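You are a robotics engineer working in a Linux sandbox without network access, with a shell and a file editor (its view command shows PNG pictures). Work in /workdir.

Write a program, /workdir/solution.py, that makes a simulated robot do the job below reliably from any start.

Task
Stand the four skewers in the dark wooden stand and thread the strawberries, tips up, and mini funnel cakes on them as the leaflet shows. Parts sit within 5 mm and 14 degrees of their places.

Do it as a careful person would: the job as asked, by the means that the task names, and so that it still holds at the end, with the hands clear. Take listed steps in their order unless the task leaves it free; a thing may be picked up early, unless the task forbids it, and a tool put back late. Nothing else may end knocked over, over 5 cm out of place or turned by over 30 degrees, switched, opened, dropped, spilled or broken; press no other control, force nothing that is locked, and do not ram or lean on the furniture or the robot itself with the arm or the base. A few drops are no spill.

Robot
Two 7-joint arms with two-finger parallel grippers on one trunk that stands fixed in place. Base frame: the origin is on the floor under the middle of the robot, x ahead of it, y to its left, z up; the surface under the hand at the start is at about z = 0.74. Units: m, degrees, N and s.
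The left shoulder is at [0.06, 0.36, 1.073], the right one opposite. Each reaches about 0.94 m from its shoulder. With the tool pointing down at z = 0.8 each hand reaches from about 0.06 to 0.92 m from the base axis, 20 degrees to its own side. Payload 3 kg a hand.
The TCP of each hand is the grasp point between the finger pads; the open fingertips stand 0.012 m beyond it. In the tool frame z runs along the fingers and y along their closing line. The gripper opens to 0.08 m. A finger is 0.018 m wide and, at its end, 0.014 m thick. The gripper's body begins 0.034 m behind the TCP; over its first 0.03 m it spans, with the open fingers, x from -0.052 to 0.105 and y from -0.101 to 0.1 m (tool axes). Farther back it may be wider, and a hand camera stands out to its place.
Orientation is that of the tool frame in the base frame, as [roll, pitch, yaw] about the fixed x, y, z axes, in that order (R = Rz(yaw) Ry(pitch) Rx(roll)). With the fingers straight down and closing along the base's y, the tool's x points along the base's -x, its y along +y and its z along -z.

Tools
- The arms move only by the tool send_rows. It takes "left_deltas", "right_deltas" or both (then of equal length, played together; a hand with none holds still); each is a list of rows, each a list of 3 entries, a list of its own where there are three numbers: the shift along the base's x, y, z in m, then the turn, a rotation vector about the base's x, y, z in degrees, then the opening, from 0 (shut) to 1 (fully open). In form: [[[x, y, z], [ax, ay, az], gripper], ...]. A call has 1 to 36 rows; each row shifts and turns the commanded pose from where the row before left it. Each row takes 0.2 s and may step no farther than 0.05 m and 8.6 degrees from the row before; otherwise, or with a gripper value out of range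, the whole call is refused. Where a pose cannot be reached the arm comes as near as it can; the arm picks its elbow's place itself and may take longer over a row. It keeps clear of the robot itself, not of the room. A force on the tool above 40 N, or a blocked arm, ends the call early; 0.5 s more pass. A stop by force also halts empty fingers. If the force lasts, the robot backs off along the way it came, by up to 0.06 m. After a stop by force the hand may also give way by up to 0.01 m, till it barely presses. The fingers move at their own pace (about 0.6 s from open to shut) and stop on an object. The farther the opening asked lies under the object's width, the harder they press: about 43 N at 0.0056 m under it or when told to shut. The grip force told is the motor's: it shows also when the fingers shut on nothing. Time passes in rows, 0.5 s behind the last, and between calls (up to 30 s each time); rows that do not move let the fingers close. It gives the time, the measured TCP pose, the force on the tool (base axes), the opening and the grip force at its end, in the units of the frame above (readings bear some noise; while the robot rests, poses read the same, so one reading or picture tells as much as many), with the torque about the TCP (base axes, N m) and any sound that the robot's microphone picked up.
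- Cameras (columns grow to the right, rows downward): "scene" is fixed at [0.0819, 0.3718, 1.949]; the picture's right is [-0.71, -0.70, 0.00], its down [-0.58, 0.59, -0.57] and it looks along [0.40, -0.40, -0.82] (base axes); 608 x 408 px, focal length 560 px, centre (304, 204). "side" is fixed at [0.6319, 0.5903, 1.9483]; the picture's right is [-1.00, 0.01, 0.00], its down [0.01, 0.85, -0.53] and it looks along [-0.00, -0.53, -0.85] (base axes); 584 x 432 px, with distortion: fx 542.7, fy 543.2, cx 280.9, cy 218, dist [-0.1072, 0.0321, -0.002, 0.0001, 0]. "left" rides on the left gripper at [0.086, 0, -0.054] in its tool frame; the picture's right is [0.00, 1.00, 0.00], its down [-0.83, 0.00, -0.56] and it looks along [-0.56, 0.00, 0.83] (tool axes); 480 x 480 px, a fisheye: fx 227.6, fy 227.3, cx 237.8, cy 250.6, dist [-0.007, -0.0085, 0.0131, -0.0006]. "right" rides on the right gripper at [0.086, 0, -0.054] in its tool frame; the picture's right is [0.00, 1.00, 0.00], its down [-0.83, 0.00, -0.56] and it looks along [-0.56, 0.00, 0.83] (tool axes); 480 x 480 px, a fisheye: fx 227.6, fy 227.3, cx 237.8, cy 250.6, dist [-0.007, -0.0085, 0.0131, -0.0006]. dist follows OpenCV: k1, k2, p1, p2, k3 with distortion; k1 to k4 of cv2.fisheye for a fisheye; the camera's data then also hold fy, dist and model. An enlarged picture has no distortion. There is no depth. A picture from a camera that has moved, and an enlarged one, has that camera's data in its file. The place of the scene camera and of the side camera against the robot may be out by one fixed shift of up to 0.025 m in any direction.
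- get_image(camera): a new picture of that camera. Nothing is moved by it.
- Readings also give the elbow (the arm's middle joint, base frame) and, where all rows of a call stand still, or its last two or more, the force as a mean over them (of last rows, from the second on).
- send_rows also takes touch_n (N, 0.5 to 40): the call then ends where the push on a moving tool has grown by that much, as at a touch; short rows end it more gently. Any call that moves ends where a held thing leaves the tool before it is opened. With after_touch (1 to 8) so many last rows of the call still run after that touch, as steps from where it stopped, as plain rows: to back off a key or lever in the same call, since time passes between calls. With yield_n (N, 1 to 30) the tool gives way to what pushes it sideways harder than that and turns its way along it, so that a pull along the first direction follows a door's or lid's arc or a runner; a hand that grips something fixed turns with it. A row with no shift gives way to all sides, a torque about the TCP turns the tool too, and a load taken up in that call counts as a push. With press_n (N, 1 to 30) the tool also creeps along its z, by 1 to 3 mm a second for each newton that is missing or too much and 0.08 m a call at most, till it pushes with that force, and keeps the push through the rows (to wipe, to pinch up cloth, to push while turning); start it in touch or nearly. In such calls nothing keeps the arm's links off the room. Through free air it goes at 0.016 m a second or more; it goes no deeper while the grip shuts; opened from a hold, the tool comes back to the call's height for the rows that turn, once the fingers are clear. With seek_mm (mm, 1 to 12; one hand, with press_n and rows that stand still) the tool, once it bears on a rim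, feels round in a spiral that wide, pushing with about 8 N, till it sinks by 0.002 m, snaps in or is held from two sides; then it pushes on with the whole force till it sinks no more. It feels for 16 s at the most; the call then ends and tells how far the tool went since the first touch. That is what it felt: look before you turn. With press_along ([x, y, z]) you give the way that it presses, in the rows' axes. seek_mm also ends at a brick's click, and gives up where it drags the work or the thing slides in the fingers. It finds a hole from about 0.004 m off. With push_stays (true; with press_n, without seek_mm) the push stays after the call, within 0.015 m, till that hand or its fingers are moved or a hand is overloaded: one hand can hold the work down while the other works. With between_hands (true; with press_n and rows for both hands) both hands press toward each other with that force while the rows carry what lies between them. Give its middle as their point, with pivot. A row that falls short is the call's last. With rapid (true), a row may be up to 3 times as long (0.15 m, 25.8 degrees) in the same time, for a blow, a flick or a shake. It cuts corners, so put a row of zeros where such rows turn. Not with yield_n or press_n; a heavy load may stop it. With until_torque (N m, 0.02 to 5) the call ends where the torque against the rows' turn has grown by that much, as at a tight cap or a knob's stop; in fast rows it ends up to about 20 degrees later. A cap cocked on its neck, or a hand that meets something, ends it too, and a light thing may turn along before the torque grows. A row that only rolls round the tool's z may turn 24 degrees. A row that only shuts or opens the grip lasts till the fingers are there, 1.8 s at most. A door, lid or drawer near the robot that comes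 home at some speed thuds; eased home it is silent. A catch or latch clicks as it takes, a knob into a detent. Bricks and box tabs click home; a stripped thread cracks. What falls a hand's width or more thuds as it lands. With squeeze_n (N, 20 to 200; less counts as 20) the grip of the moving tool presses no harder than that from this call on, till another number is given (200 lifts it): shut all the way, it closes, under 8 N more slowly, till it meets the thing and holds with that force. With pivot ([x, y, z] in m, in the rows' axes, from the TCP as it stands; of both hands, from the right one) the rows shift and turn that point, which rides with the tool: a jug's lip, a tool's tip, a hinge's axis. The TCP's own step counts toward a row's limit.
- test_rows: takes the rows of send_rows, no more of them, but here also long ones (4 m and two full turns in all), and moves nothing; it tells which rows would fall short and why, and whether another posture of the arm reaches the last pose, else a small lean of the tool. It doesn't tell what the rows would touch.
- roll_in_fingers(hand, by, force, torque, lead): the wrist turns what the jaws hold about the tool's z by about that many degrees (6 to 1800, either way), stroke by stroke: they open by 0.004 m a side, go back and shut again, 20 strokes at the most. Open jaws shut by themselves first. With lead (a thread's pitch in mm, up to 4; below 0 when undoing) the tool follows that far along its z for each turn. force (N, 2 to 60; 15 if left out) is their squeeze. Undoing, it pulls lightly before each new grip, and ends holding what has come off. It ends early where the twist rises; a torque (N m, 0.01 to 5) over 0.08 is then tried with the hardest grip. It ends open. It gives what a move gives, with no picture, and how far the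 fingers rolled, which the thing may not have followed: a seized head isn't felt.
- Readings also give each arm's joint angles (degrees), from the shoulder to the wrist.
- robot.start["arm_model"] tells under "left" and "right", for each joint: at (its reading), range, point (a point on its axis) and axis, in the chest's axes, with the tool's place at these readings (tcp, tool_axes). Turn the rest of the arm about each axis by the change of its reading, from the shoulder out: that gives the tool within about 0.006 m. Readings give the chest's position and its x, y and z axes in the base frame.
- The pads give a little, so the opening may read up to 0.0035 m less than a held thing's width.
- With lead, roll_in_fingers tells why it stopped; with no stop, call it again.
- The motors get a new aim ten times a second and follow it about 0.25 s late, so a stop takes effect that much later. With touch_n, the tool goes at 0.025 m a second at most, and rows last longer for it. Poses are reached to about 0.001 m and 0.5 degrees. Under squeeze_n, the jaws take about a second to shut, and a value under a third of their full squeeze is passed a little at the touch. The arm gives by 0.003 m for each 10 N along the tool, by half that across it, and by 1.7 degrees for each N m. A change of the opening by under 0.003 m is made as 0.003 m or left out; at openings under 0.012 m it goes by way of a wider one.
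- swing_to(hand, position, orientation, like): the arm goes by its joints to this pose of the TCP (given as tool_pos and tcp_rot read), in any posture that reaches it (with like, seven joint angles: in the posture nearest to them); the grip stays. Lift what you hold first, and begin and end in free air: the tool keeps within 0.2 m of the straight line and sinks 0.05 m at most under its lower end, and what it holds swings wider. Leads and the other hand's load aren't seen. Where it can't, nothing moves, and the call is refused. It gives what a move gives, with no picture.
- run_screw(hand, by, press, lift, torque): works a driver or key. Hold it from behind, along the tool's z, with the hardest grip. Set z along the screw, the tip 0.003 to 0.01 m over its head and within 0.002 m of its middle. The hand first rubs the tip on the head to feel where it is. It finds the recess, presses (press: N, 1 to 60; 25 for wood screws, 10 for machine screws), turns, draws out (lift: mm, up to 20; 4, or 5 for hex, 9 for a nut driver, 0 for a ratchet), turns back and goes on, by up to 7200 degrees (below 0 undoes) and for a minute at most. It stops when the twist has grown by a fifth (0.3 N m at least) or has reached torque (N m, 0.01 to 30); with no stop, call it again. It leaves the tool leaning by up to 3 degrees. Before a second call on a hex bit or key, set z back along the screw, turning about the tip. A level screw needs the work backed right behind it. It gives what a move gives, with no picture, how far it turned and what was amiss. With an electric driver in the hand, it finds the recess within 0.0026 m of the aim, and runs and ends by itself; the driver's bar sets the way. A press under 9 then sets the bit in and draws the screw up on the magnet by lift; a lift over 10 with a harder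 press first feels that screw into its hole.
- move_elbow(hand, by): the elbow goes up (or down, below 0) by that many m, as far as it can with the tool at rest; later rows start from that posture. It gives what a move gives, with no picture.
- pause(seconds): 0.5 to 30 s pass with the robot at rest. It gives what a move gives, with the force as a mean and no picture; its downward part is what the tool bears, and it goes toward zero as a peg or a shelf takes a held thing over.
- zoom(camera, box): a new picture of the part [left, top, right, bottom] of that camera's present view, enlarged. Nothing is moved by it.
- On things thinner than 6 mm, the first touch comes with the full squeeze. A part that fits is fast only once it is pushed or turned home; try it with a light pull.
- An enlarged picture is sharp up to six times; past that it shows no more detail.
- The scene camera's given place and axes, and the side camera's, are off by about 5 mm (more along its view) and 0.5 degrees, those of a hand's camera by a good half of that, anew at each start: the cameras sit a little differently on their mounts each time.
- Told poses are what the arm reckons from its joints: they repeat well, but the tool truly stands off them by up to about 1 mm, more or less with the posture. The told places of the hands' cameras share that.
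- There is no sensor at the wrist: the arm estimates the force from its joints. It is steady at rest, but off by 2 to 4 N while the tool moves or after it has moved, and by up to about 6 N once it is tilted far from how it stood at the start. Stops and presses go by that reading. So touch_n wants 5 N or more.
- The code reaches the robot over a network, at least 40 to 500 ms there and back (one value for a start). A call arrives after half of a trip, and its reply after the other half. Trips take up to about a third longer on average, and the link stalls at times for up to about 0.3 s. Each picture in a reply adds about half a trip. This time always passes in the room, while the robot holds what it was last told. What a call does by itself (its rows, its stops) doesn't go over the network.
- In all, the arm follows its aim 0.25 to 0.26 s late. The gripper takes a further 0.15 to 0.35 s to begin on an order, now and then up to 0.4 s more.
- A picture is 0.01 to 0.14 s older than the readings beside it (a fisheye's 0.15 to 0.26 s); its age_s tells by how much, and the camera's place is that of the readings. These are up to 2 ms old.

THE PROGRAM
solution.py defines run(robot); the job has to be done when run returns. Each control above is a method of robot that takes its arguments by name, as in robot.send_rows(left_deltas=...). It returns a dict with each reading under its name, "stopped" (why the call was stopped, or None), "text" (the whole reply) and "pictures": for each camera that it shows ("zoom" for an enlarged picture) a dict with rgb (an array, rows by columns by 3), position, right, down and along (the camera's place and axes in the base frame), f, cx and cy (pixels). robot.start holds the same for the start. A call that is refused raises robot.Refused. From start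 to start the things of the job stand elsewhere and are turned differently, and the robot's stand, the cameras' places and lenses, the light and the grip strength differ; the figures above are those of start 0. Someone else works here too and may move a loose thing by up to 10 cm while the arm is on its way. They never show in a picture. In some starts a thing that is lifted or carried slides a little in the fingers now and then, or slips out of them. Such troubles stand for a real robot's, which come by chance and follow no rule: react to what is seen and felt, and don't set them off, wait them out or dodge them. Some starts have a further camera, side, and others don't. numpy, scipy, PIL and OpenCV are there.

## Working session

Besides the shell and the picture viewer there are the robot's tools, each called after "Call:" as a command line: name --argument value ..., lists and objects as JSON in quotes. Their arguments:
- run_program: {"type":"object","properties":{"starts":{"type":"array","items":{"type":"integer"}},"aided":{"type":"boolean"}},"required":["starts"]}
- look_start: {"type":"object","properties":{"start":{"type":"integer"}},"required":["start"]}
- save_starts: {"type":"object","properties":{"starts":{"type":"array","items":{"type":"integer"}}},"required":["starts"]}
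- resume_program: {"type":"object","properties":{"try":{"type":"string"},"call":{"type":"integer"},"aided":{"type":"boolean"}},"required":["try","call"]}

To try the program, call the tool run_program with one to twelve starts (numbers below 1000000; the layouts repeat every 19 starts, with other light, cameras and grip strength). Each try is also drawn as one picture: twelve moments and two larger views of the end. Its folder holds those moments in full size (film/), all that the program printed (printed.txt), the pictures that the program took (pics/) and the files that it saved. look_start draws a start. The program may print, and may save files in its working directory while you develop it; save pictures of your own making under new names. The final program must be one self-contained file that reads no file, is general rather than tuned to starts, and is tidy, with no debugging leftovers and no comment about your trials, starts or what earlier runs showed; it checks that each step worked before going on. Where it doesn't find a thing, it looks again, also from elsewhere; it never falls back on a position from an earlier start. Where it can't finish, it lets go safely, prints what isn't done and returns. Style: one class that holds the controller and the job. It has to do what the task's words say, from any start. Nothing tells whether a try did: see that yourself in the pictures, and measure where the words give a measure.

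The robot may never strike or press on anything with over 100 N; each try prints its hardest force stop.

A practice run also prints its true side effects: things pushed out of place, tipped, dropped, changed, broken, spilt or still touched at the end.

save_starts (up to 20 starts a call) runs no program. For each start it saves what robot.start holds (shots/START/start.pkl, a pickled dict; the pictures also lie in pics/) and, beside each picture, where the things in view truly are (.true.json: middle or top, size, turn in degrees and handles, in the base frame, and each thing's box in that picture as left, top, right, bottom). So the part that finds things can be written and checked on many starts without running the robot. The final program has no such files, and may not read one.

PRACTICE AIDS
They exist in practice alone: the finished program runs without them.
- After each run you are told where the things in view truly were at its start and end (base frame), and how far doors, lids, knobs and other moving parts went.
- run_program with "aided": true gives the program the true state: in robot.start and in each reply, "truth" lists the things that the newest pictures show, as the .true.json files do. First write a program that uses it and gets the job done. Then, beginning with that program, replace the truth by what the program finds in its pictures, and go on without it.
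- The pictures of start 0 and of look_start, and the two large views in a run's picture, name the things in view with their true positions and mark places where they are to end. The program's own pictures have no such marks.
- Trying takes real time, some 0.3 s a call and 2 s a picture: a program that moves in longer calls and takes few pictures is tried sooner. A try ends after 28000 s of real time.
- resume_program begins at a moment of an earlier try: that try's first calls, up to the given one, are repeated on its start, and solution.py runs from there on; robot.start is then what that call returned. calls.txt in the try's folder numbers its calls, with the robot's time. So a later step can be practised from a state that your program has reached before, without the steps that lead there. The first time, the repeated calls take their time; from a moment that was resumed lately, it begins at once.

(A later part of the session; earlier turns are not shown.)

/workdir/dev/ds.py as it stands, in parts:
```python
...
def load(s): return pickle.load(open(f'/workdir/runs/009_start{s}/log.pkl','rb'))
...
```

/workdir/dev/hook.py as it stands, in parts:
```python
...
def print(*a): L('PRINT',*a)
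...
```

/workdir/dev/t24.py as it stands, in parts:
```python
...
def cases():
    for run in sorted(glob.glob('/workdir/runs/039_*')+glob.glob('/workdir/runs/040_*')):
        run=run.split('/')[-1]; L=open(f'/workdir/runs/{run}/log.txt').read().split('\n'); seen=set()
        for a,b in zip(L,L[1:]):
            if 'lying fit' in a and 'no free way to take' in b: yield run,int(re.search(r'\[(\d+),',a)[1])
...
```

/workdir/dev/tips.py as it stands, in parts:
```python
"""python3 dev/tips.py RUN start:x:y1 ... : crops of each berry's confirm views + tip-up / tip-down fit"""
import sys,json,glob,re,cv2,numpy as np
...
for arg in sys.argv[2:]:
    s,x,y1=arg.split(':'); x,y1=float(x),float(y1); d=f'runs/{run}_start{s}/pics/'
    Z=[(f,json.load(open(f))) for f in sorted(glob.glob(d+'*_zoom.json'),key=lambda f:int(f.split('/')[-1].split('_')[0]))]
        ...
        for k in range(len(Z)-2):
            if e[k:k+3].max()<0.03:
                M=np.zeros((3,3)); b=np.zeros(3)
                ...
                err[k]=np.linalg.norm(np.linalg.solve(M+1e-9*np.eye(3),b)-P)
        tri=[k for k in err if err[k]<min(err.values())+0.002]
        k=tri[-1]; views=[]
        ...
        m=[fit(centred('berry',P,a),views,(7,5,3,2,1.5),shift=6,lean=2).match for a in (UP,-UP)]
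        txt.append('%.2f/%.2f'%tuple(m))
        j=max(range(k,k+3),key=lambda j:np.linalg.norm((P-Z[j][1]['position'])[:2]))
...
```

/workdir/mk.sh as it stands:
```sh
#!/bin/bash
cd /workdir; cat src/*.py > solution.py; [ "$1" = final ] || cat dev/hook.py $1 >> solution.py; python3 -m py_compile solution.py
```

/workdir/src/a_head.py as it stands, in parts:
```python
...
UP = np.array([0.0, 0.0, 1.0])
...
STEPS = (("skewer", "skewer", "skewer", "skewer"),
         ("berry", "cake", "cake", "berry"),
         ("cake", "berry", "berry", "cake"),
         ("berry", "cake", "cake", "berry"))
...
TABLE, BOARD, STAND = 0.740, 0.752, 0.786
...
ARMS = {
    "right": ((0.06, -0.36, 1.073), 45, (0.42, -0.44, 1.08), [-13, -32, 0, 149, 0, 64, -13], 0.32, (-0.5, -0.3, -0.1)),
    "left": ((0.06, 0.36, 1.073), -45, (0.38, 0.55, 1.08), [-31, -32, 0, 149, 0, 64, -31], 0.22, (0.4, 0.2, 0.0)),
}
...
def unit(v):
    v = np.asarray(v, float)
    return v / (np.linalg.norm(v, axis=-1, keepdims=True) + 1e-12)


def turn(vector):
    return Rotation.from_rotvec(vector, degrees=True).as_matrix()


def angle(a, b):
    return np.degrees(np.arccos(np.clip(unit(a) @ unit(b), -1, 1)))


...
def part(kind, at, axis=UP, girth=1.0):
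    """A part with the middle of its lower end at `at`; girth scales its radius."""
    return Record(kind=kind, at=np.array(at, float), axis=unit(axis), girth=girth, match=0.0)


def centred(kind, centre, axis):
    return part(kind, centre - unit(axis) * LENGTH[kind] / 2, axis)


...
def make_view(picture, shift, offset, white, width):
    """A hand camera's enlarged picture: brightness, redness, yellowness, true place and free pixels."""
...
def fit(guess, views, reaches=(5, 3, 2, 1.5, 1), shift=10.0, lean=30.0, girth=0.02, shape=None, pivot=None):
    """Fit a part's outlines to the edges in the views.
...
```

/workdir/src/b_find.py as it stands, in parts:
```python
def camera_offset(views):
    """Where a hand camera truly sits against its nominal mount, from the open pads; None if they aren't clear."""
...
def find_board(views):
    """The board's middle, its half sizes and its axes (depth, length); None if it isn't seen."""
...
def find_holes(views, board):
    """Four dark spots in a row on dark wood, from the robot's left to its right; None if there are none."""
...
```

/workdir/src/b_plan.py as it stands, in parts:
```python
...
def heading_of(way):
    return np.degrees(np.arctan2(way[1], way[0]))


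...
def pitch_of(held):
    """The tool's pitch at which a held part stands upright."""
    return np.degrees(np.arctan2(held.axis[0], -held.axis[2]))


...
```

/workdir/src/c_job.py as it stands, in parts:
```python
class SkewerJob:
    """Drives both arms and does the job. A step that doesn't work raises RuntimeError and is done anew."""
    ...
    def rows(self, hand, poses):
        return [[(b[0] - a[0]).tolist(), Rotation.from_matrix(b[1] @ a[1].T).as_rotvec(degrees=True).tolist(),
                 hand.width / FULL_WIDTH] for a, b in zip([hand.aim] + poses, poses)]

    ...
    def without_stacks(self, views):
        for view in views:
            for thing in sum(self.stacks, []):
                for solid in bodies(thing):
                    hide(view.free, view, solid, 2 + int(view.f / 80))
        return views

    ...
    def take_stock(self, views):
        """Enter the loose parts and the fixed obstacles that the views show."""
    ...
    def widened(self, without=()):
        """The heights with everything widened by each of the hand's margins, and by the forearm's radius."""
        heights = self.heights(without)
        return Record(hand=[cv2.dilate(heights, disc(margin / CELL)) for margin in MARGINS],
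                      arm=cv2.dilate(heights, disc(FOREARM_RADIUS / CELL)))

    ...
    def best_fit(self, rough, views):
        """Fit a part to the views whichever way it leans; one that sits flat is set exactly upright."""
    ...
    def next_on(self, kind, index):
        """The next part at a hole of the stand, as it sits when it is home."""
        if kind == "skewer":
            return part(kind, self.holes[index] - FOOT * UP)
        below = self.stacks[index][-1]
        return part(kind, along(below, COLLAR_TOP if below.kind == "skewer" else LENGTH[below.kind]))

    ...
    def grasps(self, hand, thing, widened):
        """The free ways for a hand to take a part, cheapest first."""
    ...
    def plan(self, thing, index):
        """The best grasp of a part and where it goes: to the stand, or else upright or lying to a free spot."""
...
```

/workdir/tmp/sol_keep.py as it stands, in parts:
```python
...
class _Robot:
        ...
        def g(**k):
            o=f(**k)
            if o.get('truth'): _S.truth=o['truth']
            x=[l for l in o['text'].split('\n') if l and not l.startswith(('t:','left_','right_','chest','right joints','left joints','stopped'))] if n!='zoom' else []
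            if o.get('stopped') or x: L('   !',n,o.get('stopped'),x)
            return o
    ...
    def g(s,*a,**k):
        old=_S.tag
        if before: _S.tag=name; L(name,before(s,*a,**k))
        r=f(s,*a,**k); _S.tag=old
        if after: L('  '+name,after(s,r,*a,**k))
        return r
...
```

View /workdir/tmp/a.png

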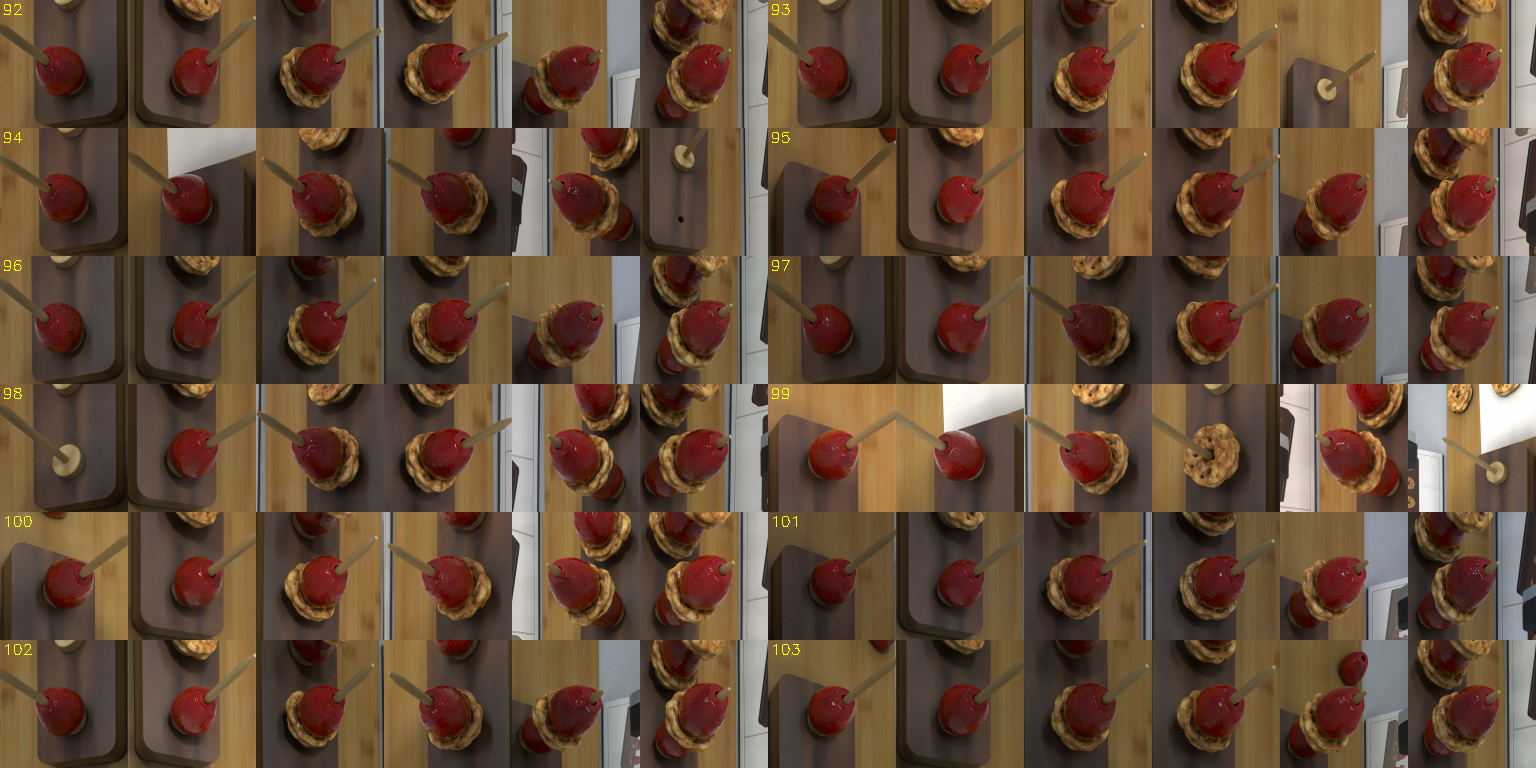

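```bash
cd /workdir; python3 - <<'E'
s=open('dev/tips.py').read()
a=s.index("        tri=[k for k in err"); b=s.index("        txt.append")
new='''        res=[]
        for k in sorted(err,key=err.get)[:6]:
            if err[k]>0.03: break
            views=[]
            for f,c in Z[k:k+3]:
                pic=dict(c,rgb=cv2.imread(f.replace('.json','.png'))[...,::-1].copy())
                views.append(make_view(pic,np.zeros(3),np.zeros(3),np.zeros(2),0.08))
            F=[fit(centred('berry',P,a),views,(7,5,3,2,1.5),shift=6,lean=2) for a in (UP,-UP)]
            res.append((max(f.match for f in F),k,[f.match for f in F]))
            if res[-1][0]>0.45: break
        _,k,m=max(res)
'''
open('dev/tips.py','w').write(s[:a]+new+s[b:])
E
rm -f tmp/a.png; python3 dev/tips.py 042 93:.69:-.016 94:.74:-.016 98:.69:.084 99:.74:.034
```

```text
93 match tip up / tip down: 0.72/0.60 0.66/0.59 0.61/0.51 0.64/0.58 0.67/0.53 0.57/0.16
94 match tip up / tip down: 0.67/0.53 0.68/0.58 0.71/0.62 0.63/0.49 0.68/0.41 0.12/0.16
98 match tip up / tip down: 0.07/0.06 0.66/0.52 0.64/0.52 0.61/0.54 0.63/0.49 0.57/0.43
99 match tip up / tip down: 0.60/0.51 0.60/0.49 0.61/0.50 0.10/0.07 0.63/0.46 0.58/0.42
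```

View /workdir/tmp/a.png

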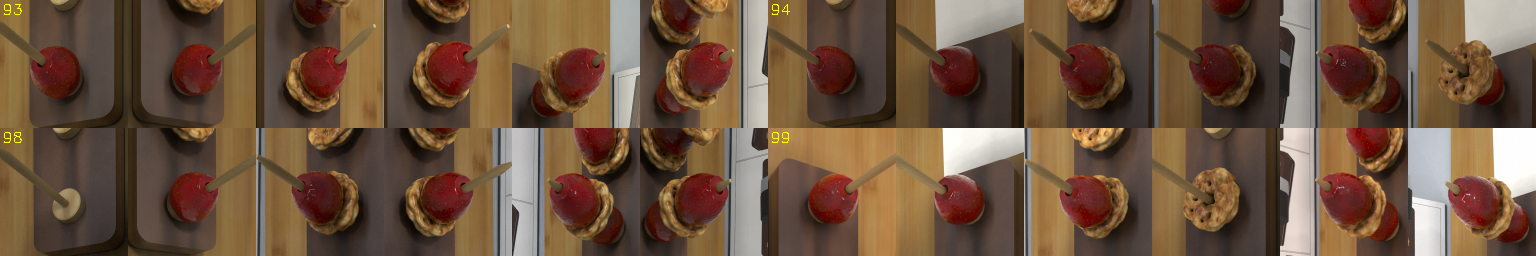

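```bash
cd /workdir; sed -i 's/key=err.get)\[:6\]/key=err.get)[:30]/; s/if err\[k\]>0.03: break/if err[k]>0.06: break/; s/\.max()<0.03:/.max()<0.05:/; s/abs(c\[.position.\]\[2\]-1.0245)<0.002/min(abs(c["position"][2]-1.0245),abs(c["position"][2]-0.9845))<0.003/' dev/tips.py; rm -f tmp/a.png; python3 dev/tips.py 042 94:.74:-.016 98:.69:.084 99:.74:.034; for s in 94 98 99; do ls runs/042_start$s/pics | grep -c zoom.png;  grep -c zoom runs/042_start$s/calls.txt; done
```

```text
94 match tip up / tip down: 0.67/0.53 0.68/0.58 0.71/0.62 0.63/0.49 0.68/0.41 0.58/0.42
98 match tip up / tip down: 0.67/0.60 0.66/0.52 0.64/0.52 0.61/0.54 0.63/0.49 0.57/0.43
99 match tip up / tip down: 0.60/0.51 0.60/0.49 0.61/0.50 0.64/0.56 0.63/0.46 0.58/0.42
297
297
290
290
305
305
```

View /workdir/tmp/a.png

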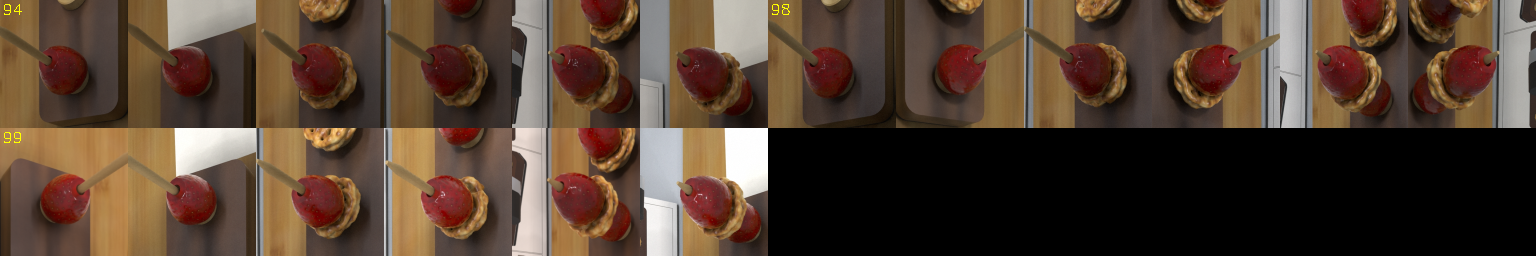

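```bash
cd /workdir; cat > dev/setb.py <<'E'
"""python3 dev/setb.py RUN start ... : the pictures taken just before each extra survey"""
import sys,json,glob,cv2,numpy as np
run=sys.argv[1]; rows=[]
for s in sys.argv[2:]:
    d=f'runs/{run}_start{s}/'
    Z=[(f,json.load(open(f))) for f in sorted(glob.glob(d+'pics/*_zoom.json'),key=lambda f:int(f.split('/')[-1].split('_')[0]))]
    T=[float(l.split()[1]) for l in open(d+'calls.txt') if 'zoom' in l]
    sur=[k for k,(f,c) in enumerate(Z) if abs(c['position'][2]-1.0945)<0.003 and c['f']<500 and c['position'][1]<-0.42]
    def failed(k):   # an extra survey is framed by the same three views
        if k<3 or k+9>len(Z): return False
        a=sorted(np.round(Z[j][1]['position'],3).tolist() for j in range(k-3,k)); b=sorted(np.round(Z[j][1]['position'],3).tolist() for j in range(k+6,k+9))
        return np.abs(np.array(a)-b).max()<0.045
    for k in sur:
        if failed(k):
            tiles=[]
            for j in range(k-8,k-2):
                t=cv2.resize(cv2.imread(Z[j][0].replace('.json','.png')),(200,200),interpolation=cv2.INTER_AREA)
                cv2.putText(t,f"{s} t{T[j]:.0f} z{Z[j][1]['position'][2]:.3f}",(2,14),0,0.45,(0,255,255),1); tiles.append(t)
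            rows.append(np.hstack(tiles))
cv2.imwrite('tmp/a.png',np.vstack(rows)); print(len(rows))
E
rm -f tmp/a.png; python3 dev/setb.py 042 92 93 98 99 101
```

```text
7
```

View /workdir/tmp/a.png

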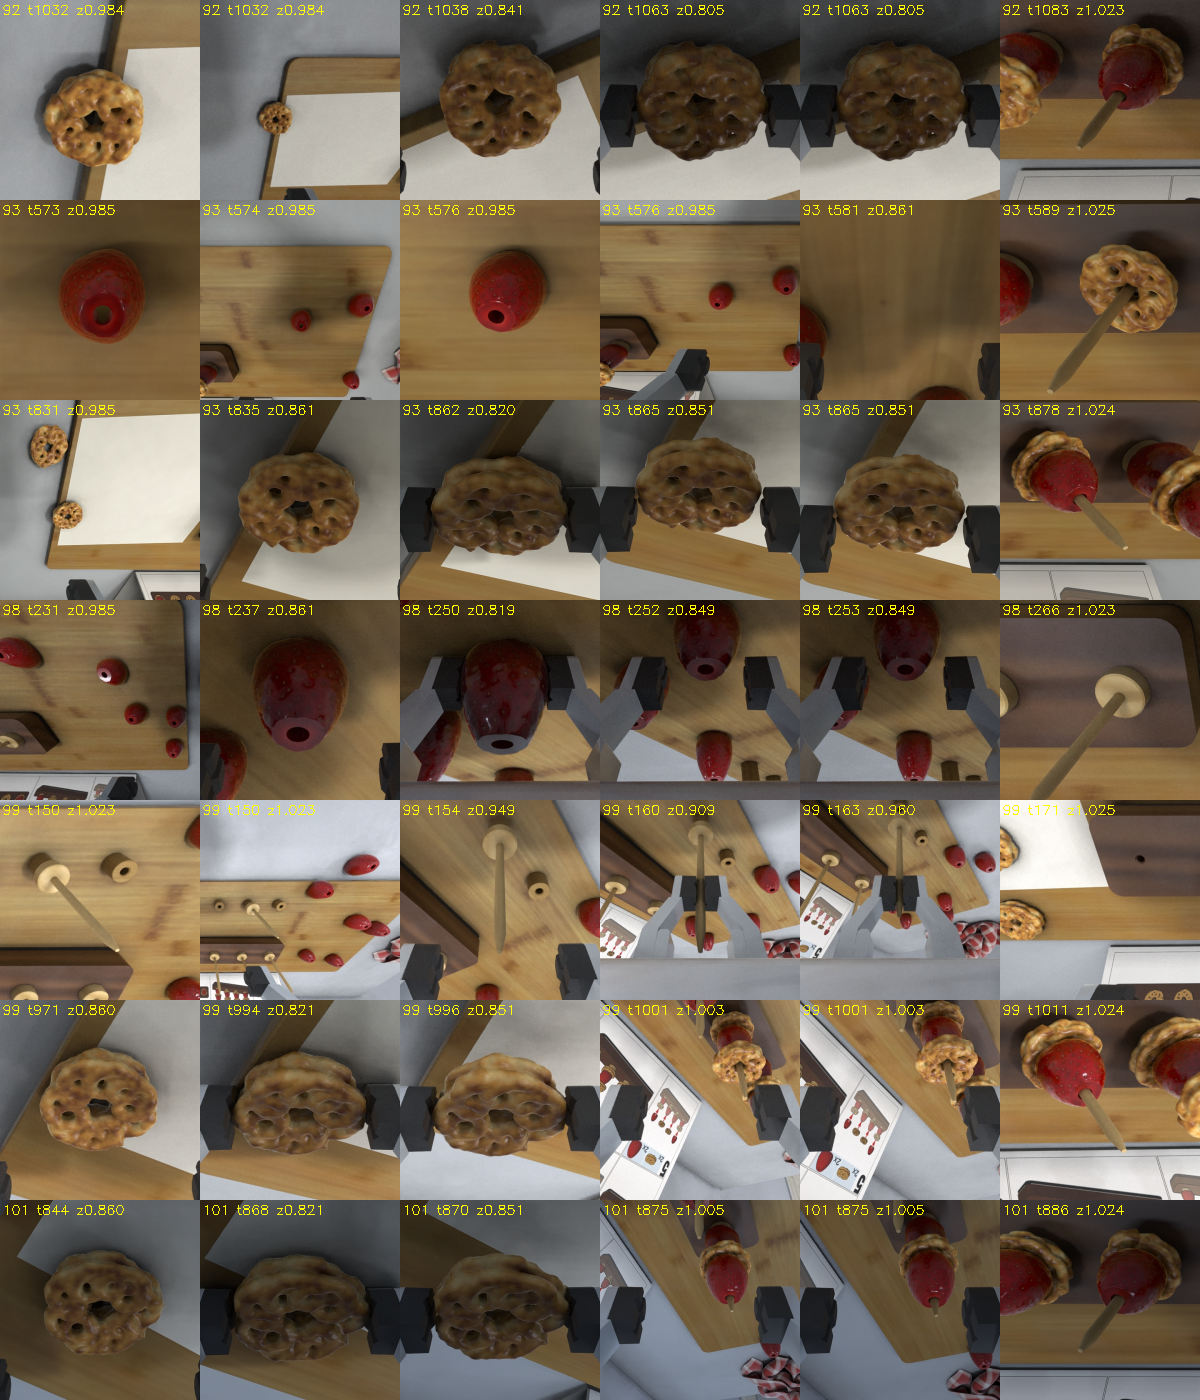

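```bash
cd /workdir; python3 - <<'E'
import sys,json,glob,cv2,numpy as np
rows=[]
for s,want in (('92',None),('94',None),('95',None),('96',None),('97',None),('103',None)):
    d=f'runs/042_start{s}/'
    Z=[(f,json.load(open(f))) for f in sorted(glob.glob(d+'pics/*_zoom.json'),key=lambda f:int(f.split('/')[-1].split('_')[0]))]
    T=[float(l.split()[1]) for l in open(d+'calls.txt') if 'zoom' in l]
    sur=[k for k,(f,c) in enumerate(Z) if abs(c['position'][2]-1.0945)<0.003 and c['f']<500 and c['position'][1]<-0.42]
    print(s,[round(T[k]) for k in sur])
    for k in sur[1:]:
        a=np.mean([Z[j][1]['position'] for j in range(k-3,k)],0); b=np.mean([Z[j][1]['position'] for j in range(k+6,k+9)],0)
        if np.abs(a-b).max()<0.05 and not (s=='92' and T[k]>1000):
            tiles=[]
            for j in range(k-8,k-2):
                t=cv2.resize(cv2.imread(Z[j][0].replace('.json','.png')),(170,170),interpolation=cv2.INTER_AREA)
                cv2.putText(t,f"{s} t{T[j]:.0f} z{Z[j][1]['position'][2]:.3f}",(2,14),0,0.45,(0,255,255),1); tiles.append(t)
            rows.append(np.hstack(tiles))
cv2.imwrite('tmp/a.png',np.vstack(rows)); print(len(rows))
E
```

```text
92 [7, 7, 218, 496, 602, 870, 1093]
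94 [7, 8, 213, 271, 361, 652, 990]
95 [7, 8, 223, 518, 625, 942]
96 [6, 6, 176, 417, 608, 754]
97 [6, 6, 202, 475, 757, 997]
103 [6, 6, 186, 527, 782, 1022]
7
```

View /workdir/tmp/a.png

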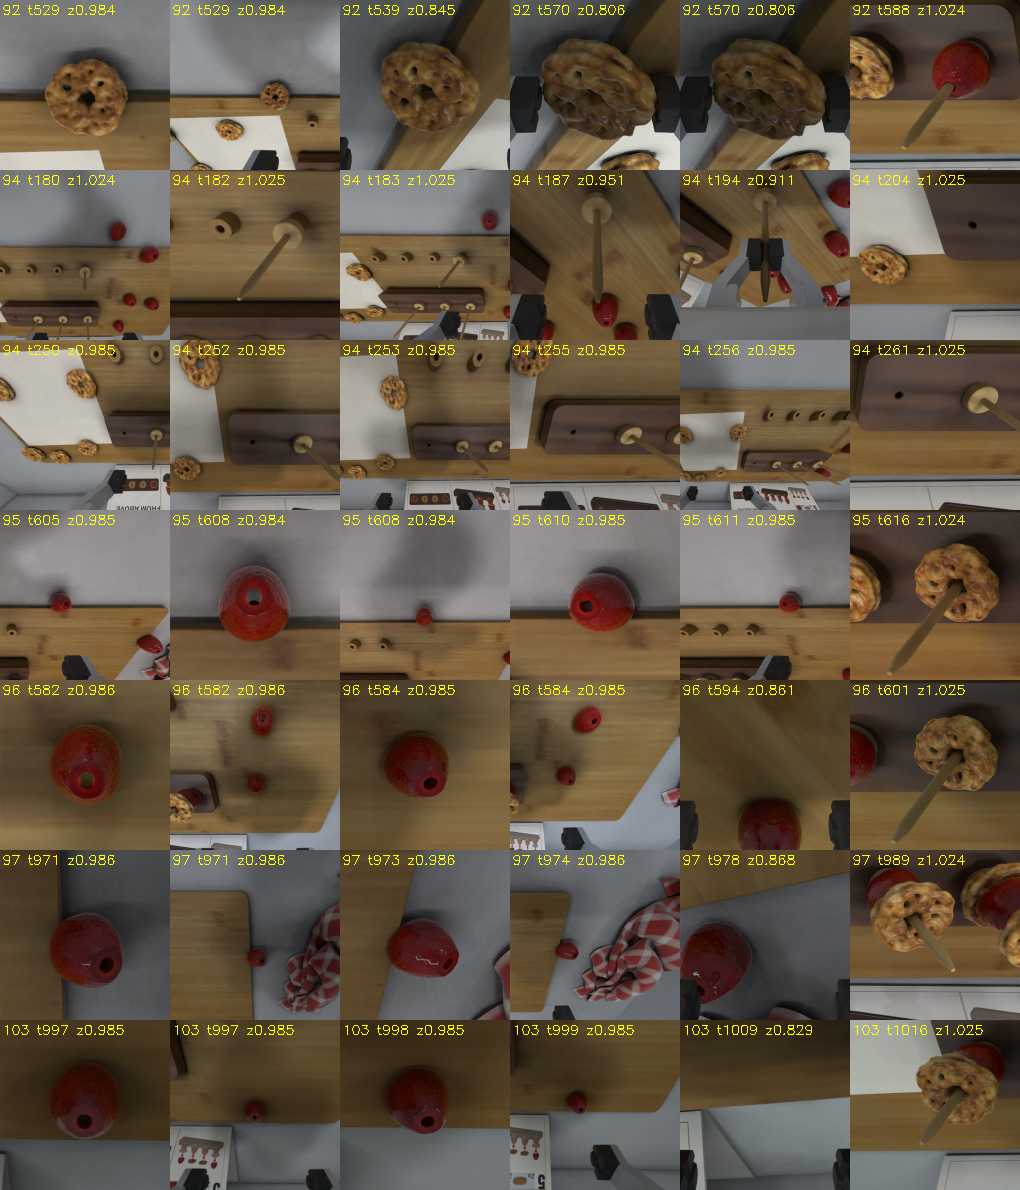

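```bash
cd /workdir; cat dev/t13.py; cat dev/t14.py | head -30; ls dev
```

```text
# offline planner stress test: python3 t13.py START SEED N mode
from t8 import *
d=DS(int(sys.argv[1])); V=d.views('sur_'); j=job(V); j.take_stock(V); mode=sys.argv[4]
for t in j.loose:
    if t.kind=='skewer': j.holders.append(part('holder',t.at))
for kinds in (("skewer",)*4,)+LAYERS[:2]:
    for i,k in enumerate(kinds): j.stacks[i].append(j.next_on(k,i))
rng=np.random.default_rng(int(sys.argv[2]))
def rest(kind,xy,axis):
    t=part(kind,[0,0,0],axis); low=min(b[:,2].min() for b in bodies(t)); t.at=np.r_[xy-middle(t)[:2],j.level(np.array(xy))-low]; return t
print('holes',j.holes.mean(0)*1000,'board',j.board.middle*1000,j.board.half*1000)
n=0
while n<int(sys.argv[3]):
    xy=j.holes.mean(0)[:2]+rng.uniform([-0.3,-0.3],[0.12,0.65]); kind='berry'; tilt=105
    if mode=='edge':
        if not 0.018<outside(j.board,xy)<0.028: continue
    else:
        kind=rng.choice(['berry','cake']); tilt=rng.choice([105,0]) if kind=='berry' else 0; r=0.018 if kind=='berry' else 0.026
        if not r<outside(j.stand,xy)<0.08 or abs(outside(j.board,xy))<r or outside(j.board,xy)>0.05: continue
    if any(np.linalg.norm(xy-h.at[:2])<0.04 for h in j.holders): continue
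    if max(spare_reach(h,np.r_[xy,.76]) for h in j.hands)<0.0: continue
    n+=1
    th=rest(kind,xy,turn([0,0,rng.uniform(0,360)])@turn([0,tilt,0])@UP); out=f"{kind} rel{(middle(th)[:2]-j.holes.mean(0)[:2])*1000} b{outside(j.board,xy)*1000:.0f} s{outside(j.stand,xy)*1000:.0f} t{tilt} h{np.degrees(np.arctan2(th.axis[1],th.axis[0])):.0f}:"
    t0=time.time()
    for k in range(4):
        j.loose=[th]
        try: p=j.plan(th,3)
        except Trouble as e: out+=' NONE'; break
        out+=f" {p.grasp.hand.name[0]}{p.grasp.key}c{p.grasp.cost:.1f}"
        if p.direct: out+=' ok'; break
        t=angle(p.end.axis,UP); out+=f'>{t:.0f}'
        th=rest(kind,p.end.spot[:2],UP if t<45 else unit(p.end.axis*[1,1,0])*np.sin(np.radians(105))+UP*np.cos(np.radians(105)))
    print(out,'%.0fs'%(time.time()-t0),flush=True)
from t8 import *
R=RV('037_start64'); S=surveys(R); print(S); j=job([R.v(i) for i in S[0]]); V=[R.v(i) for i in S[-1]]
for kinds in (("skewer",)*4,)+LAYERS[:2]:
    for i,k in enumerate(kinds): j.stacks[i].append(j.next_on(k,i))
j.take_stock(j.without_stacks(V)); th=min(j.loose,key=lambda t:np.linalg.norm(t.at[:2]-[.707,.395])); j.loose=[th]
vars(th).update(vars(part('berry',[.7081,.3782,.7594],[0,55,-16.2],1.016)))
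hmap(j,V=V); W=j.widened([th])
for h in j.hands:
    G=j.grasps(h,th,W); print(h.name,len(G),[(g.key,round(g.cost,1)) for g in G[:12]])
    sp=j.free_spots(h,3,[th]); print(len(sp))
    for g in G[:6]: print(g.key,pitch_of(g.held),len(j.standings(h,g.held,sp,W)),len(j.layings(h,g.held,sp,W)))
ba1.py
ba2.py
base.py
drop.py
ds.py
e10.py
e11.py
e12.py
e13.py
e14.py
e15.py
e2.py
e3.py
e4.py
e40.py
e41.py
e5.py
e6.py
e7.py
e8.py
e9.py
exp.py
expbase.py
fitlib.py
gr.py
hook.py
hx.py
mont.py
pad1.py
rv.py
setb.py
slips.py
sub.py
sv1.py
t1.py
t10.py
t11.py
t12.py
t13.py
t14.py
t15.py
t16.py
t17.py
t18.py
t19.py
t2.py
t20.py
t21.py
t22.py
t23.py
t24.py
t25.py
t3.py
t4.py
t5.py
t6.py
t7.py
t8.py
t9.py
tilts.py
tips.py
tr.sh
x1.py
```

```bash
cd /workdir; cat dev/t8.py dev/hx.py | cut -c1-220; cat > dev/raw.py <<'E'
# replay helper for runs without the hook
import sys,json,glob,cv2,numpy as np,os,time
os.chdir('/workdir'); exec(''.join(open(f).read() for f in sorted(glob.glob('src/*.py'))))
class Raw:
    def __init__(s,run):
        d=f'runs/{run}/'
        s.F=sorted(glob.glob(d+'pics/*_zoom.json'),key=lambda f:int(f.split('/')[-1].split('_')[0])); s.C=[json.load(open(f)) for f in s.F]
        s.T=np.array([float(l.split()[1]) for l in open(d+'calls.txt') if 'zoom' in l]); s.cal={}
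        for h,k in (('right',0),('left',6)):
            mk=lambda i:make_view(s.pic(i),np.zeros(3),np.zeros(3),np.zeros(2),0.08)
            off=camera_offset([mk(k+1),mk(k+3),mk(k+5)]); t=np.vstack([mk(k+i).image[::4,::4,1:].reshape(-1,2) for i in (0,2,4)])
            s.cal[h]=(off,np.median(t[t[:,1]<np.median(t[:,1])],axis=0))
    def pic(s,i): return dict(s.C[i],rgb=cv2.imread(s.F[i].replace('.json','.png'))[...,::-1].copy())
    def v(s,i,h,w=0.08): return make_view(s.pic(i),np.zeros(3),*s.cal[h],w)
    def at(s,t): return int(np.argmin(abs(s.T-t)))
    def survey(s,t):
        k=s.at(t); return [s.v(k+i,'right' if i<3 else 'left') for i in range(6)]
    def job(s):
        j=SkewerJob.__new__(SkewerJob); j.hands=[Record(name=n,shoulder=np.array(a[0]),easy_roll=a[1],rest=np.array(a[2]),crossing=a[4],held=None) for n,a in ARMS.items()]
        j.right,j.left=j.hands; j.loose,j.holders,j.setbacks,j.stacks=[],[],[],[[] for _ in range(4)]
        V=[s.v(i,'right' if i<6 else 'left') for i in range(0,12,2)]; j.board=find_board(V); j.holes=find_holes(V,j.board); row=unit(j.holes[0]-j.holes[3])[:2]
        j.stand=Record(middle=j.holes.mean(0)[:2],half=[0.042,0.152],axes=np.array([[row[1],-row[0]],row]).T); j.take_stock(V)
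        j.holders=[part('holder',t.at) for t in j.loose if t.kind=='skewer']; return j
def D(t): return f"{t.kind}{np.round(t.at*1000,1)} tilt {angle(t.axis,UP):.0f} head {heading_of(t.axis):.0f} g{t.girth:.3f} m{t.match:.2f}"
E
cat > dev/t30.py <<'E'
exec(open('/workdir/dev/raw.py').read())
R=Raw('042_start95'); j=R.job()
for kinds in STEPS[:2]:
    for i,k in enumerate(kinds): j.stacks[i].append(j.next_on(k,i))
V=j.without_stacks(R.survey(518)); j.take_stock(V); j.stacks[0].append(j.next_on('cake',0))
print([D(t) for t in j.loose])
th=min(j.loose,key=lambda t:np.linalg.norm(t.at[:2]-[.533,.02]))
k=R.at(610.5); print(R.T[k-6:k+3],[np.round(R.C[i]['position'],3) for i in range(k-6,k+2)])
ks=[i for i in range(len(R.T)) if 604<R.T[i]<612 and R.C[i]['f']>800]; print(ks)
for h in ('right','left'):
    f=j.best_fit(th,[R.v(i,h) for i in ks]); print(h,D(f))
    j.loose=[t for t in j.loose if t is not th]+[f]; W=j.widened([f]); th=f
    for hand in j.hands:
        G=j.grasps(hand,f,W); print(' ',hand.name,len(G),[(g.key,round(g.cost,1),round(pitch_of(g.held))) for g in G[:6]])
    try: p=j.plan(f,1); print('  plan',p.grasp.hand.name,p.grasp.key,p.grasp.cost,p.direct)
    except RuntimeError as e: print('  ',e)
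E
python3 dev/t30.py
```

```text
from rv import *
exec(compile(open('/workdir/src/c_job.py').read(),'c_job','exec'))
st=pickle.load(open('/workdir/shots/0/start.pkl','rb'))
def job(V):
    j=SkewerJob(Record(start=st)); j.board=find_board(V); j.holes=find_holes(V,j.board)
    row=unit(j.holes[0]-j.holes[3])[:2]; j.stand=Record(middle=j.holes.mean(0)[:2],half=[0.042,0.152],axes=np.array([[row[1],-row[0]],row]).T)
    return j
if __name__=='__main__':
  for s in STARTS[:5]:
    d=DS(s); V=d.views('sur_'); j=job(V); t0=time.time(); j.take_stock(V)
    print(s,'%.1fs'%(time.time()-t0),' '.join('%s%.2f/%.0f'%(t.kind[0],t.match,1000*min(np.linalg.norm(t.at[:2]-x['centre'][:2]) for x in d.T if t.kind in x['name'])) for t in j.loose))
def surveys(R):
    ids=[i for i,k in R.K.items() if k['tag']=='survey' and np.abs(k['args'][1]).max()>0 and k['pic']['f']<300]
    out=[]
    for i in ids:
        if out and len(out[-1])<6 and i-out[-1][-1]<8: out[-1].append(i)
        else: out.append([i])
    return out
def hmap(j,box=None,name='/workdir/tmp/a.png',V=None):
    h=j.heights(); im=cv2.applyColorMap(np.uint8(np.clip((h-0.735)/0.12,0,1)*255),cv2.COLORMAP_TURBO)[::-1,::-1]
    if V is not None:
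        top=overhead(V,BOARD); l=top[...,0]; r=np.exp(l+top[...,1]*2/3+top[...,2]/3); g=r/np.exp(top[...,1]); b=g/np.exp(top[...,2])
        im=np.vstack([im,np.uint8(np.clip(np.dstack([b,g,r]),0,255))[::-1,::-1]])
    cv2.imwrite(name,cv2.resize(im,None,fx=1.6,fy=1.6))
import sys; sys.path.insert(0,'/workdir/dev')
from ds import *
import time
for _f in sorted(glob.glob('/workdir/src/[ab]_*.py')): exec(compile(open(_f).read(),_f,'exec'))
CAL=pickle.load(open('/workdir/tmp/cal.pkl','rb'))
class DS:
    def __init__(d,s):
        d.L=load(s); d.s=s; d.c={}
        for h in ('right','left'):
            mk=lambda p,w=0:make_view(p,np.zeros(3),np.zeros(3),w,0.08)
            ps=[p for p in d.L if p['name'].startswith('sur_'+h)]; V=[mk(p) for p in ps]
            c=np.vstack([v.image[::4,::4,1:].reshape(-1,2) for v in V]); w=np.median(c[c[:,1]<np.median(c[:,1])],0)
            sh=np.mean([v.tcp-p['tool'][h][0] for v,p in zip(V,ps)],0)
            off=camera_offset([mk(p) for p in d.L if p['name'].startswith('fin_'+h)])
            d.c[h]=(sh,np.zeros(3) if off is None else off,w)
        d.T=d.L[0]['all']
    def view(d,p): v=make_view(p,*d.c[p['hand']],p['width'][p['hand']]); v.hand=p['hand']; return v
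    def views(d,pre): return [d.view(p) for p in d.L if p['name'].startswith(pre)]
def draw(v,things,shape=None):
    im=(255*(v.rgb/255.)**0.8).astype(np.uint8); im[v.free==0]//=2
    for t in things:
        for P in bodies(t,shape):
            cv2.polylines(im,[(cv2.convexHull(project(v,P).astype(np.float32))*16).astype(np.int32)],True,(0,255,255),1,cv2.LINE_AA,4)
    return im[::-1,::-1]
['berry[642. 246. 752.] tilt 0 head 0 g1.000 m0.87', 'berry[772. 140. 752.] tilt 0 head 0 g1.000 m0.83', 'berry[850.  80. 752.] tilt 0 head 0 g1.000 m0.80', 'berry[536.  20. 740.] tilt 0 head 0 g1.000 m0.78', 'cake[ 588. -444.  752.] tilt 0 head 0 g1.000 m0.60', 'cake[ 654. -532.  752.] tilt 0 head 0 g1.000 m0.58', 'cake[ 740. -596.  752.] tilt 0 head 0 g1.000 m0.56', 'cake[ 836. -494.  752.] tilt 0 head 0 g1.000 m0.50']
[599.6 602.  604.9 605.4 607.5 608.1 610.5 611.  616. ] [array([ 0.677, -0.067,  1.025]), array([ 0.637, -0.187,  1.025]), array([ 0.412, -0.08 ,  0.985]), array([ 0.412, -0.08 ,  0.985]), array([0.472, 0.02 , 0.984]), array([0.472, 0.02 , 0.984]), array([0.412, 0.12 , 0.985]), array([0.412, 0.12 , 0.985])]
[146, 148, 150]
right berry[543.1  19.1 745.4] tilt 20 head 178 g0.975 m0.66
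  right 12 [((0.0138, 10, 4), np.float64(3.3), 10), ((0.0138, -10, 4), np.float64(3.4), -10), ((0.0138, -10, 4), np.float64(3.5), -10), ((0.0138, -20, 4), np.float64(3.5), -20), ((0.0138, 20, 4), np.float64(3.5), 20), ((0.0138, 20, 4), np.float64(3.6), 20)]
  left 12 [((0.0138, 10, 4), np.float64(3.3), 10), ((0.0138, 20, 4), np.float64(3.4), 20), ((0.0138, -10, 4), np.float64(3.5), -10), ((0.0138, 20, 4), np.float64(3.5), 20), ((0.0138, 20, 4), np.float64(3.6), 20), ((0.0138, -10, 4), np.float64(3.6), -10)]
  plan right (0.0138, 10, 4) 3.347227176223657 True
left berry[537.8  24.4 747.9] tilt 19 head -156 g0.974 m0.65
  right 90 [((0.0138, 10, 2), np.float64(1.5), 10), ((0.0138, 10, 2), np.float64(1.6), 10), ((0.0138, 20, 2), np.float64(1.6), 20), ((0.0138, 20, 2), np.float64(1.8), 20), ((0.0138, 20, 2), np.float64(1.9), 20), ((0.0138, 10, 4), np.float64(2.1), 10)]
  left 86 [((0.0138, -10, 2), np.float64(1.6), -10), ((0.0138, -20, 2), np.float64(1.7), -20), ((0.0138, -10, 2), np.float64(1.9), -10), ((0.0138, 0, 4), np.float64(1.9), 0), ((0.0138, -20, 2), np.float64(2.0), -20), ((0.0138, 0, 4), np.float64(2.0), 0)]
  plan right (0.0138, 10, 2) 1.5196563358042003 True
```

```bash
cd /workdir; python3 - <<'E'
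import glob,re
for f in sorted(glob.glob('runs/0[1-4][0-9]_start*/log.txt')):
    run=int(f[5:8])
    if run in (38,39,40): continue
    L=open(f).read().split('\n'); out=[]
    for i,l in enumerate(L):
        m=re.search(r'held \d+ skewer\[(.*?)\].* d \[(.*?)\] gf ([\d.]+) w ([\d.]+)',l)
        if m and abs(float(m[2].split()[2]))>3:
            nxt=[x for x in L[i+1:i+14] if re.search('PRINT|left the tool|confirm OK|let_go',x)][:1]
            out.append(f"t{l[:6]} at z{m[1].split()[2]} d{m[2].split()[2]} gf{m[3]} w{m[4]} -> {nxt[0][7:90] if nxt else ''}")
        if 'left the tool' in l and '   !' in l:
            prev=[x for x in L[max(i-6,0):i] if ' held ' in x][-1:]
            out.append('LOST t'+l[:6]+' prev '+(prev[0][:130] if prev else ''))
    for o in out: print(f[5:17],o)
E
```

```text
014_start0/l LOST t  81.2 prev 
014_start0/l LOST t 147.7 prev 
014_start0/l LOST t 205.9 prev 
014_start0/l LOST t 252.6 prev 
014_start0/l LOST t 265.2 prev  252.6    ! send_rows stopped in row 2 (left hand): the held thing left the tool; the commanded pose is now the measured one []
014_start0/l LOST t 311.0 prev 
014_start0/l LOST t 323.6 prev  311.0    ! send_rows stopped in row 2 (left hand): the held thing left the tool; the commanded pose is now the measured one []
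014_start0/l LOST t 383.8 prev 
014_start0/l LOST t 454.0 prev 
014_start0/l LOST t 466.4 prev  454.0    ! send_rows stopped in row 2 (right hand): the held thing left the tool; the commanded pose is now the measured one []
014_start0/l LOST t 478.4 prev  466.4    ! send_rows stopped in row 2 (right hand): the held thing left the tool; the commanded pose is now the measured one []
014_start0/l LOST t 536.4 prev 
014_start0/l LOST t 548.8 prev  536.4    ! send_rows stopped in row 2 (right hand): the held thing left the tool; the commanded pose is now the measured one []
014_start0/l LOST t 561.6 prev  548.8    ! send_rows stopped in row 2 (right hand): the held thing left the tool; the commanded pose is now the measured one []
014_start0/l LOST t 641.0 prev 
014_start0/l LOST t 653.8 prev  641.0    ! send_rows stopped in row 2 (right hand): the held thing left the tool; the commanded pose is now the measured one []
014_start0/l LOST t 666.2 prev  653.8    ! send_rows stopped in row 2 (right hand): the held thing left the tool; the commanded pose is now the measured one []
014_start0/l LOST t 735.9 prev 
014_start0/l LOST t 748.6 prev  735.9    ! send_rows stopped in row 2 (right hand): the held thing left the tool; the commanded pose is now the measured one []
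014_start0/l LOST t 864.1 prev 
014_start2/l LOST t 100.9 prev 
014_start2/l LOST t 143.2 prev 
014_start2/l LOST t 313.1 prev 
014_start2/l LOST t 369.8 prev 
014_start2/l LOST t 380.1 prev  369.8    ! send_rows stopped in row 2 (right hand): the held thing left the tool; the commanded pose is now the measured one []
014_start2/l LOST t 390.3 prev  380.1    ! send_rows stopped in row 2 (right hand): the held thing left the tool; the commanded pose is now the measured one []
014_start2/l LOST t 401.0 prev  390.3    ! send_rows stopped in row 2 (right hand): the held thing left the tool; the commanded pose is now the measured one []
014_start2/l LOST t 464.9 prev 
014_start2/l LOST t 474.8 prev  464.9    ! send_rows stopped in row 2 (right hand): the held thing left the tool; the commanded pose is now the measured one []
014_start2/l LOST t 485.1 prev  474.8    ! send_rows stopped in row 1 (right hand): the held thing left the tool; the commanded pose is now the measured one []
014_start2/l LOST t 558.0 prev 
014_start2/l LOST t 606.7 prev 
014_start2/l LOST t 616.5 prev  606.7    ! send_rows stopped in row 2 (right hand): the held thing left the tool; the commanded pose is now the measured one []
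014_start2/l LOST t 626.8 prev  616.5    ! send_rows stopped in row 2 (right hand): the held thing left the tool; the commanded pose is now the measured one []
014_start2/l LOST t 684.6 prev 
014_start2/l LOST t 694.5 prev  684.6    ! send_rows stopped in row 2 (right hand): the held thing left the tool; the commanded pose is now the measured one []
014_start3/l LOST t 755.3 prev 
014_start3/l LOST t1105.9 prev 
014_start8/l LOST t1024.4 prev 
014_start8/l LOST t1090.3 prev 
014_start8/l LOST t1091.0 prev 1090.3    ! send_rows stopped in row 1 (right hand): the held thing left the tool; the commanded pose is now the measured one []
023_start52/ LOST t 127.1 prev 
031_start46/ LOST t 854.9 prev 
031_start46/ LOST t 870.2 prev  854.9    ! send_rows stopped in row 2 (right hand): the held thing left the tool; the commanded pose is now the measured one []
032_start38/ LOST t  72.6 prev 
032_start38/ LOST t 109.3 prev 
032_start38/ LOST t 310.9 prev 
032_start38/ LOST t 331.9 prev  310.9    ! send_rows stopped in row 2 (right hand): the held thing left the tool; the commanded pose is now the measured one []
032_start38/ LOST t 351.8 prev  331.9    ! send_rows stopped in row 2 (right hand): the held thing left the tool; the commanded pose is now the measured one []
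032_start38/ LOST t 370.9 prev  351.8    ! send_rows stopped in row 2 (right hand): the held thing left the tool; the commanded pose is now the measured one []
032_start38/ LOST t 390.1 prev  370.9    ! send_rows stopped in row 2 (right hand): the held thing left the tool; the commanded pose is now the measured one []
032_start38/ LOST t 409.3 prev  390.1    ! send_rows stopped in row 2 (right hand): the held thing left the tool; the commanded pose is now the measured one []
032_start38/ LOST t 429.7 prev  409.3    ! send_rows stopped in row 2 (right hand): the held thing left the tool; the commanded pose is now the measured one []
032_start38/ LOST t 449.9 prev  429.7    ! send_rows stopped in row 2 (right hand): the held thing left the tool; the commanded pose is now the measured one []
032_start38/ LOST t 469.3 prev  449.9    ! send_rows stopped in row 2 (right hand): the held thing left the tool; the commanded pose is now the measured one []
032_start41/ LOST t 139.6 prev 
032_start41/ LOST t 195.8 prev 
033_start38/ LOST t 401.3 prev 
033_start38/ LOST t 411.2 prev  401.3    ! send_rows stopped in row 2 (right hand): the held thing left the tool; the commanded pose is now the measured one []
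034_start41/ LOST t  58.7 prev 
034_start41/ LOST t  61.2 prev   58.7    ! send_rows stopped in row 2 (left hand): the held thing left the tool; the commanded pose is now the measured one []
034_start41/ LOST t  81.4 prev 
034_start41/ LOST t 136.6 prev 
034_start41/ LOST t 161.5 prev 
034_start41/ LOST t 166.6 prev  161.5    ! send_rows stopped in row 2 (left hand): the held thing left the tool; the commanded pose is now the measured one []
034_start41/ LOST t 173.8 prev  166.6    ! send_rows stopped in row 2 (left hand): the held thing left the tool; the commanded pose is now the measured one []
034_start41/ LOST t 181.2 prev  173.8    ! send_rows stopped in row 2 (left hand): the held thing left the tool; the commanded pose is now the measured one []
034_start41/ LOST t 253.5 prev 
034_start41/ LOST t 256.4 prev  253.5    ! send_rows stopped in row 2 (left hand): the held thing left the tool; the commanded pose is now the measured one []
034_start41/ LOST t 291.0 prev 
034_start41/ LOST t 317.4 prev 
034_start41/ LOST t 363.6 prev 
034_start41/ LOST t 400.2 prev 
034_start41/ LOST t 519.8 prev 
034_start52/ LOST t  48.1 prev 
034_start52/ LOST t  63.9 prev 
034_start52/ LOST t  68.8 prev   63.9    ! send_rows stopped in row 2 (left hand): the held thing left the tool; the commanded pose is now the measured one []
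034_start52/ LOST t  74.0 prev   68.8    ! send_rows stopped in row 2 (left hand): the held thing left the tool; the commanded pose is now the measured one []
034_start52/ LOST t  87.4 prev   74.0    ! send_rows stopped in row 2 (left hand): the held thing left the tool; the commanded pose is now the measured one []
034_start52/ LOST t 102.7 prev 
036_start58/ LOST t 791.7 prev 
036_start60/ LOST t  83.9 prev   83.9   held 40 skewer[ -0.6   0.4 104.1] ax[ -0.2  -0.3 -57.3] g0.988 m0.74 first 0.74 d [-0.3  0.   0.5] gf 20.2 w 0.0059  err[
036_start60/ t 147.2 at z123.7 d20.4 gf20.0 w0.0053 -> let_go 
037_start64/ LOST t1219.5 prev 
037_start69/ LOST t  82.1 prev   82.1   held 39 skewer[ -0.6  -0.1 103.9] ax[  0.4   0.  -57.3] g0.985 m0.71 first 0.71 d [-0.4 -0.1  0. ] gf 24.0 w 0.0059  err[
037_start71/ t  56.0 at z127.6 d24.3 gf34.6 w0.0048 -> let_go 
037_start72/ LOST t 949.1 prev 
037_start75/ LOST t 567.5 prev 
041_start64/ LOST t 427.3 prev 
041_start66/ LOST t 776.4 prev 
041_start66/ LOST t1325.2 prev 
041_start85/ LOST t1053.9 prev 
```

```bash
cd /workdir; cat > dev/t31.py <<'E'
# leaning food at the board's edge, with fit noise: how often is there no plan?
exec(open('/workdir/dev/raw.py').read())
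R=Raw('042_start95'); j=R.job()
for kinds in STEPS[:3]:
    for i,k in enumerate(kinds): j.stacks[i].append(j.next_on(k,i))
rng=np.random.default_rng(1); b=j.board; res={}
for n in range(int(sys.argv[1])):
    kind=('berry','cake')[n%2]; side=rng.choice(3)
    out=[np.array([-1,0]),np.array([0,1]),np.array([0,-1])][side]; w=np.r_[b.axes@out,0]
    edge=b.middle+b.axes@(out*b.half+(1-abs(out))*[rng.uniform(-.1,0.0),rng.choice([rng.uniform(.1,.38),rng.uniform(-.38,-.2)])])
    r=0.0163 if kind=='berry' else 0.0205
    tilt=rng.uniform(22,34) if kind=='berry' else rng.uniform(17,32); t=np.radians(tilt); axis=UP*np.cos(t)+w*np.sin(t); down=w*np.cos(t)-UP*np.sin(t)
    low=np.r_[edge,BOARD]+down*(0.012/np.sin(t)); at=low-down*r
    th=part(kind,at+rng.normal(0,1,3)*[.001,.001,.0012],turn(rng.normal(0,3,3))@axis); j.loose=[th]
    try: p=j.plan(th,3); o=f"{p.grasp.hand.name[0]} back {p.grasp.key[2]} c{p.grasp.cost:.1f} {'direct' if p.direct else 'spot'}"; key=p.grasp.key[2]
    except RuntimeError: o=key='NONE'
    res.setdefault(kind,[]).append(key)
    if key=='NONE' or key>4: print(D(th),o,flush=True)
for k,v in res.items(): print(k,{x:v.count(x) for x in set(v)})
E
time python3 dev/t31.py 60
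```

```text
berry {0: 5, 2: 14, 4: 11}
cake {0: 8, 2: 12, 4: 10}
real	1m2.901s
user	1m1.796s
sys	0m1.348s
```

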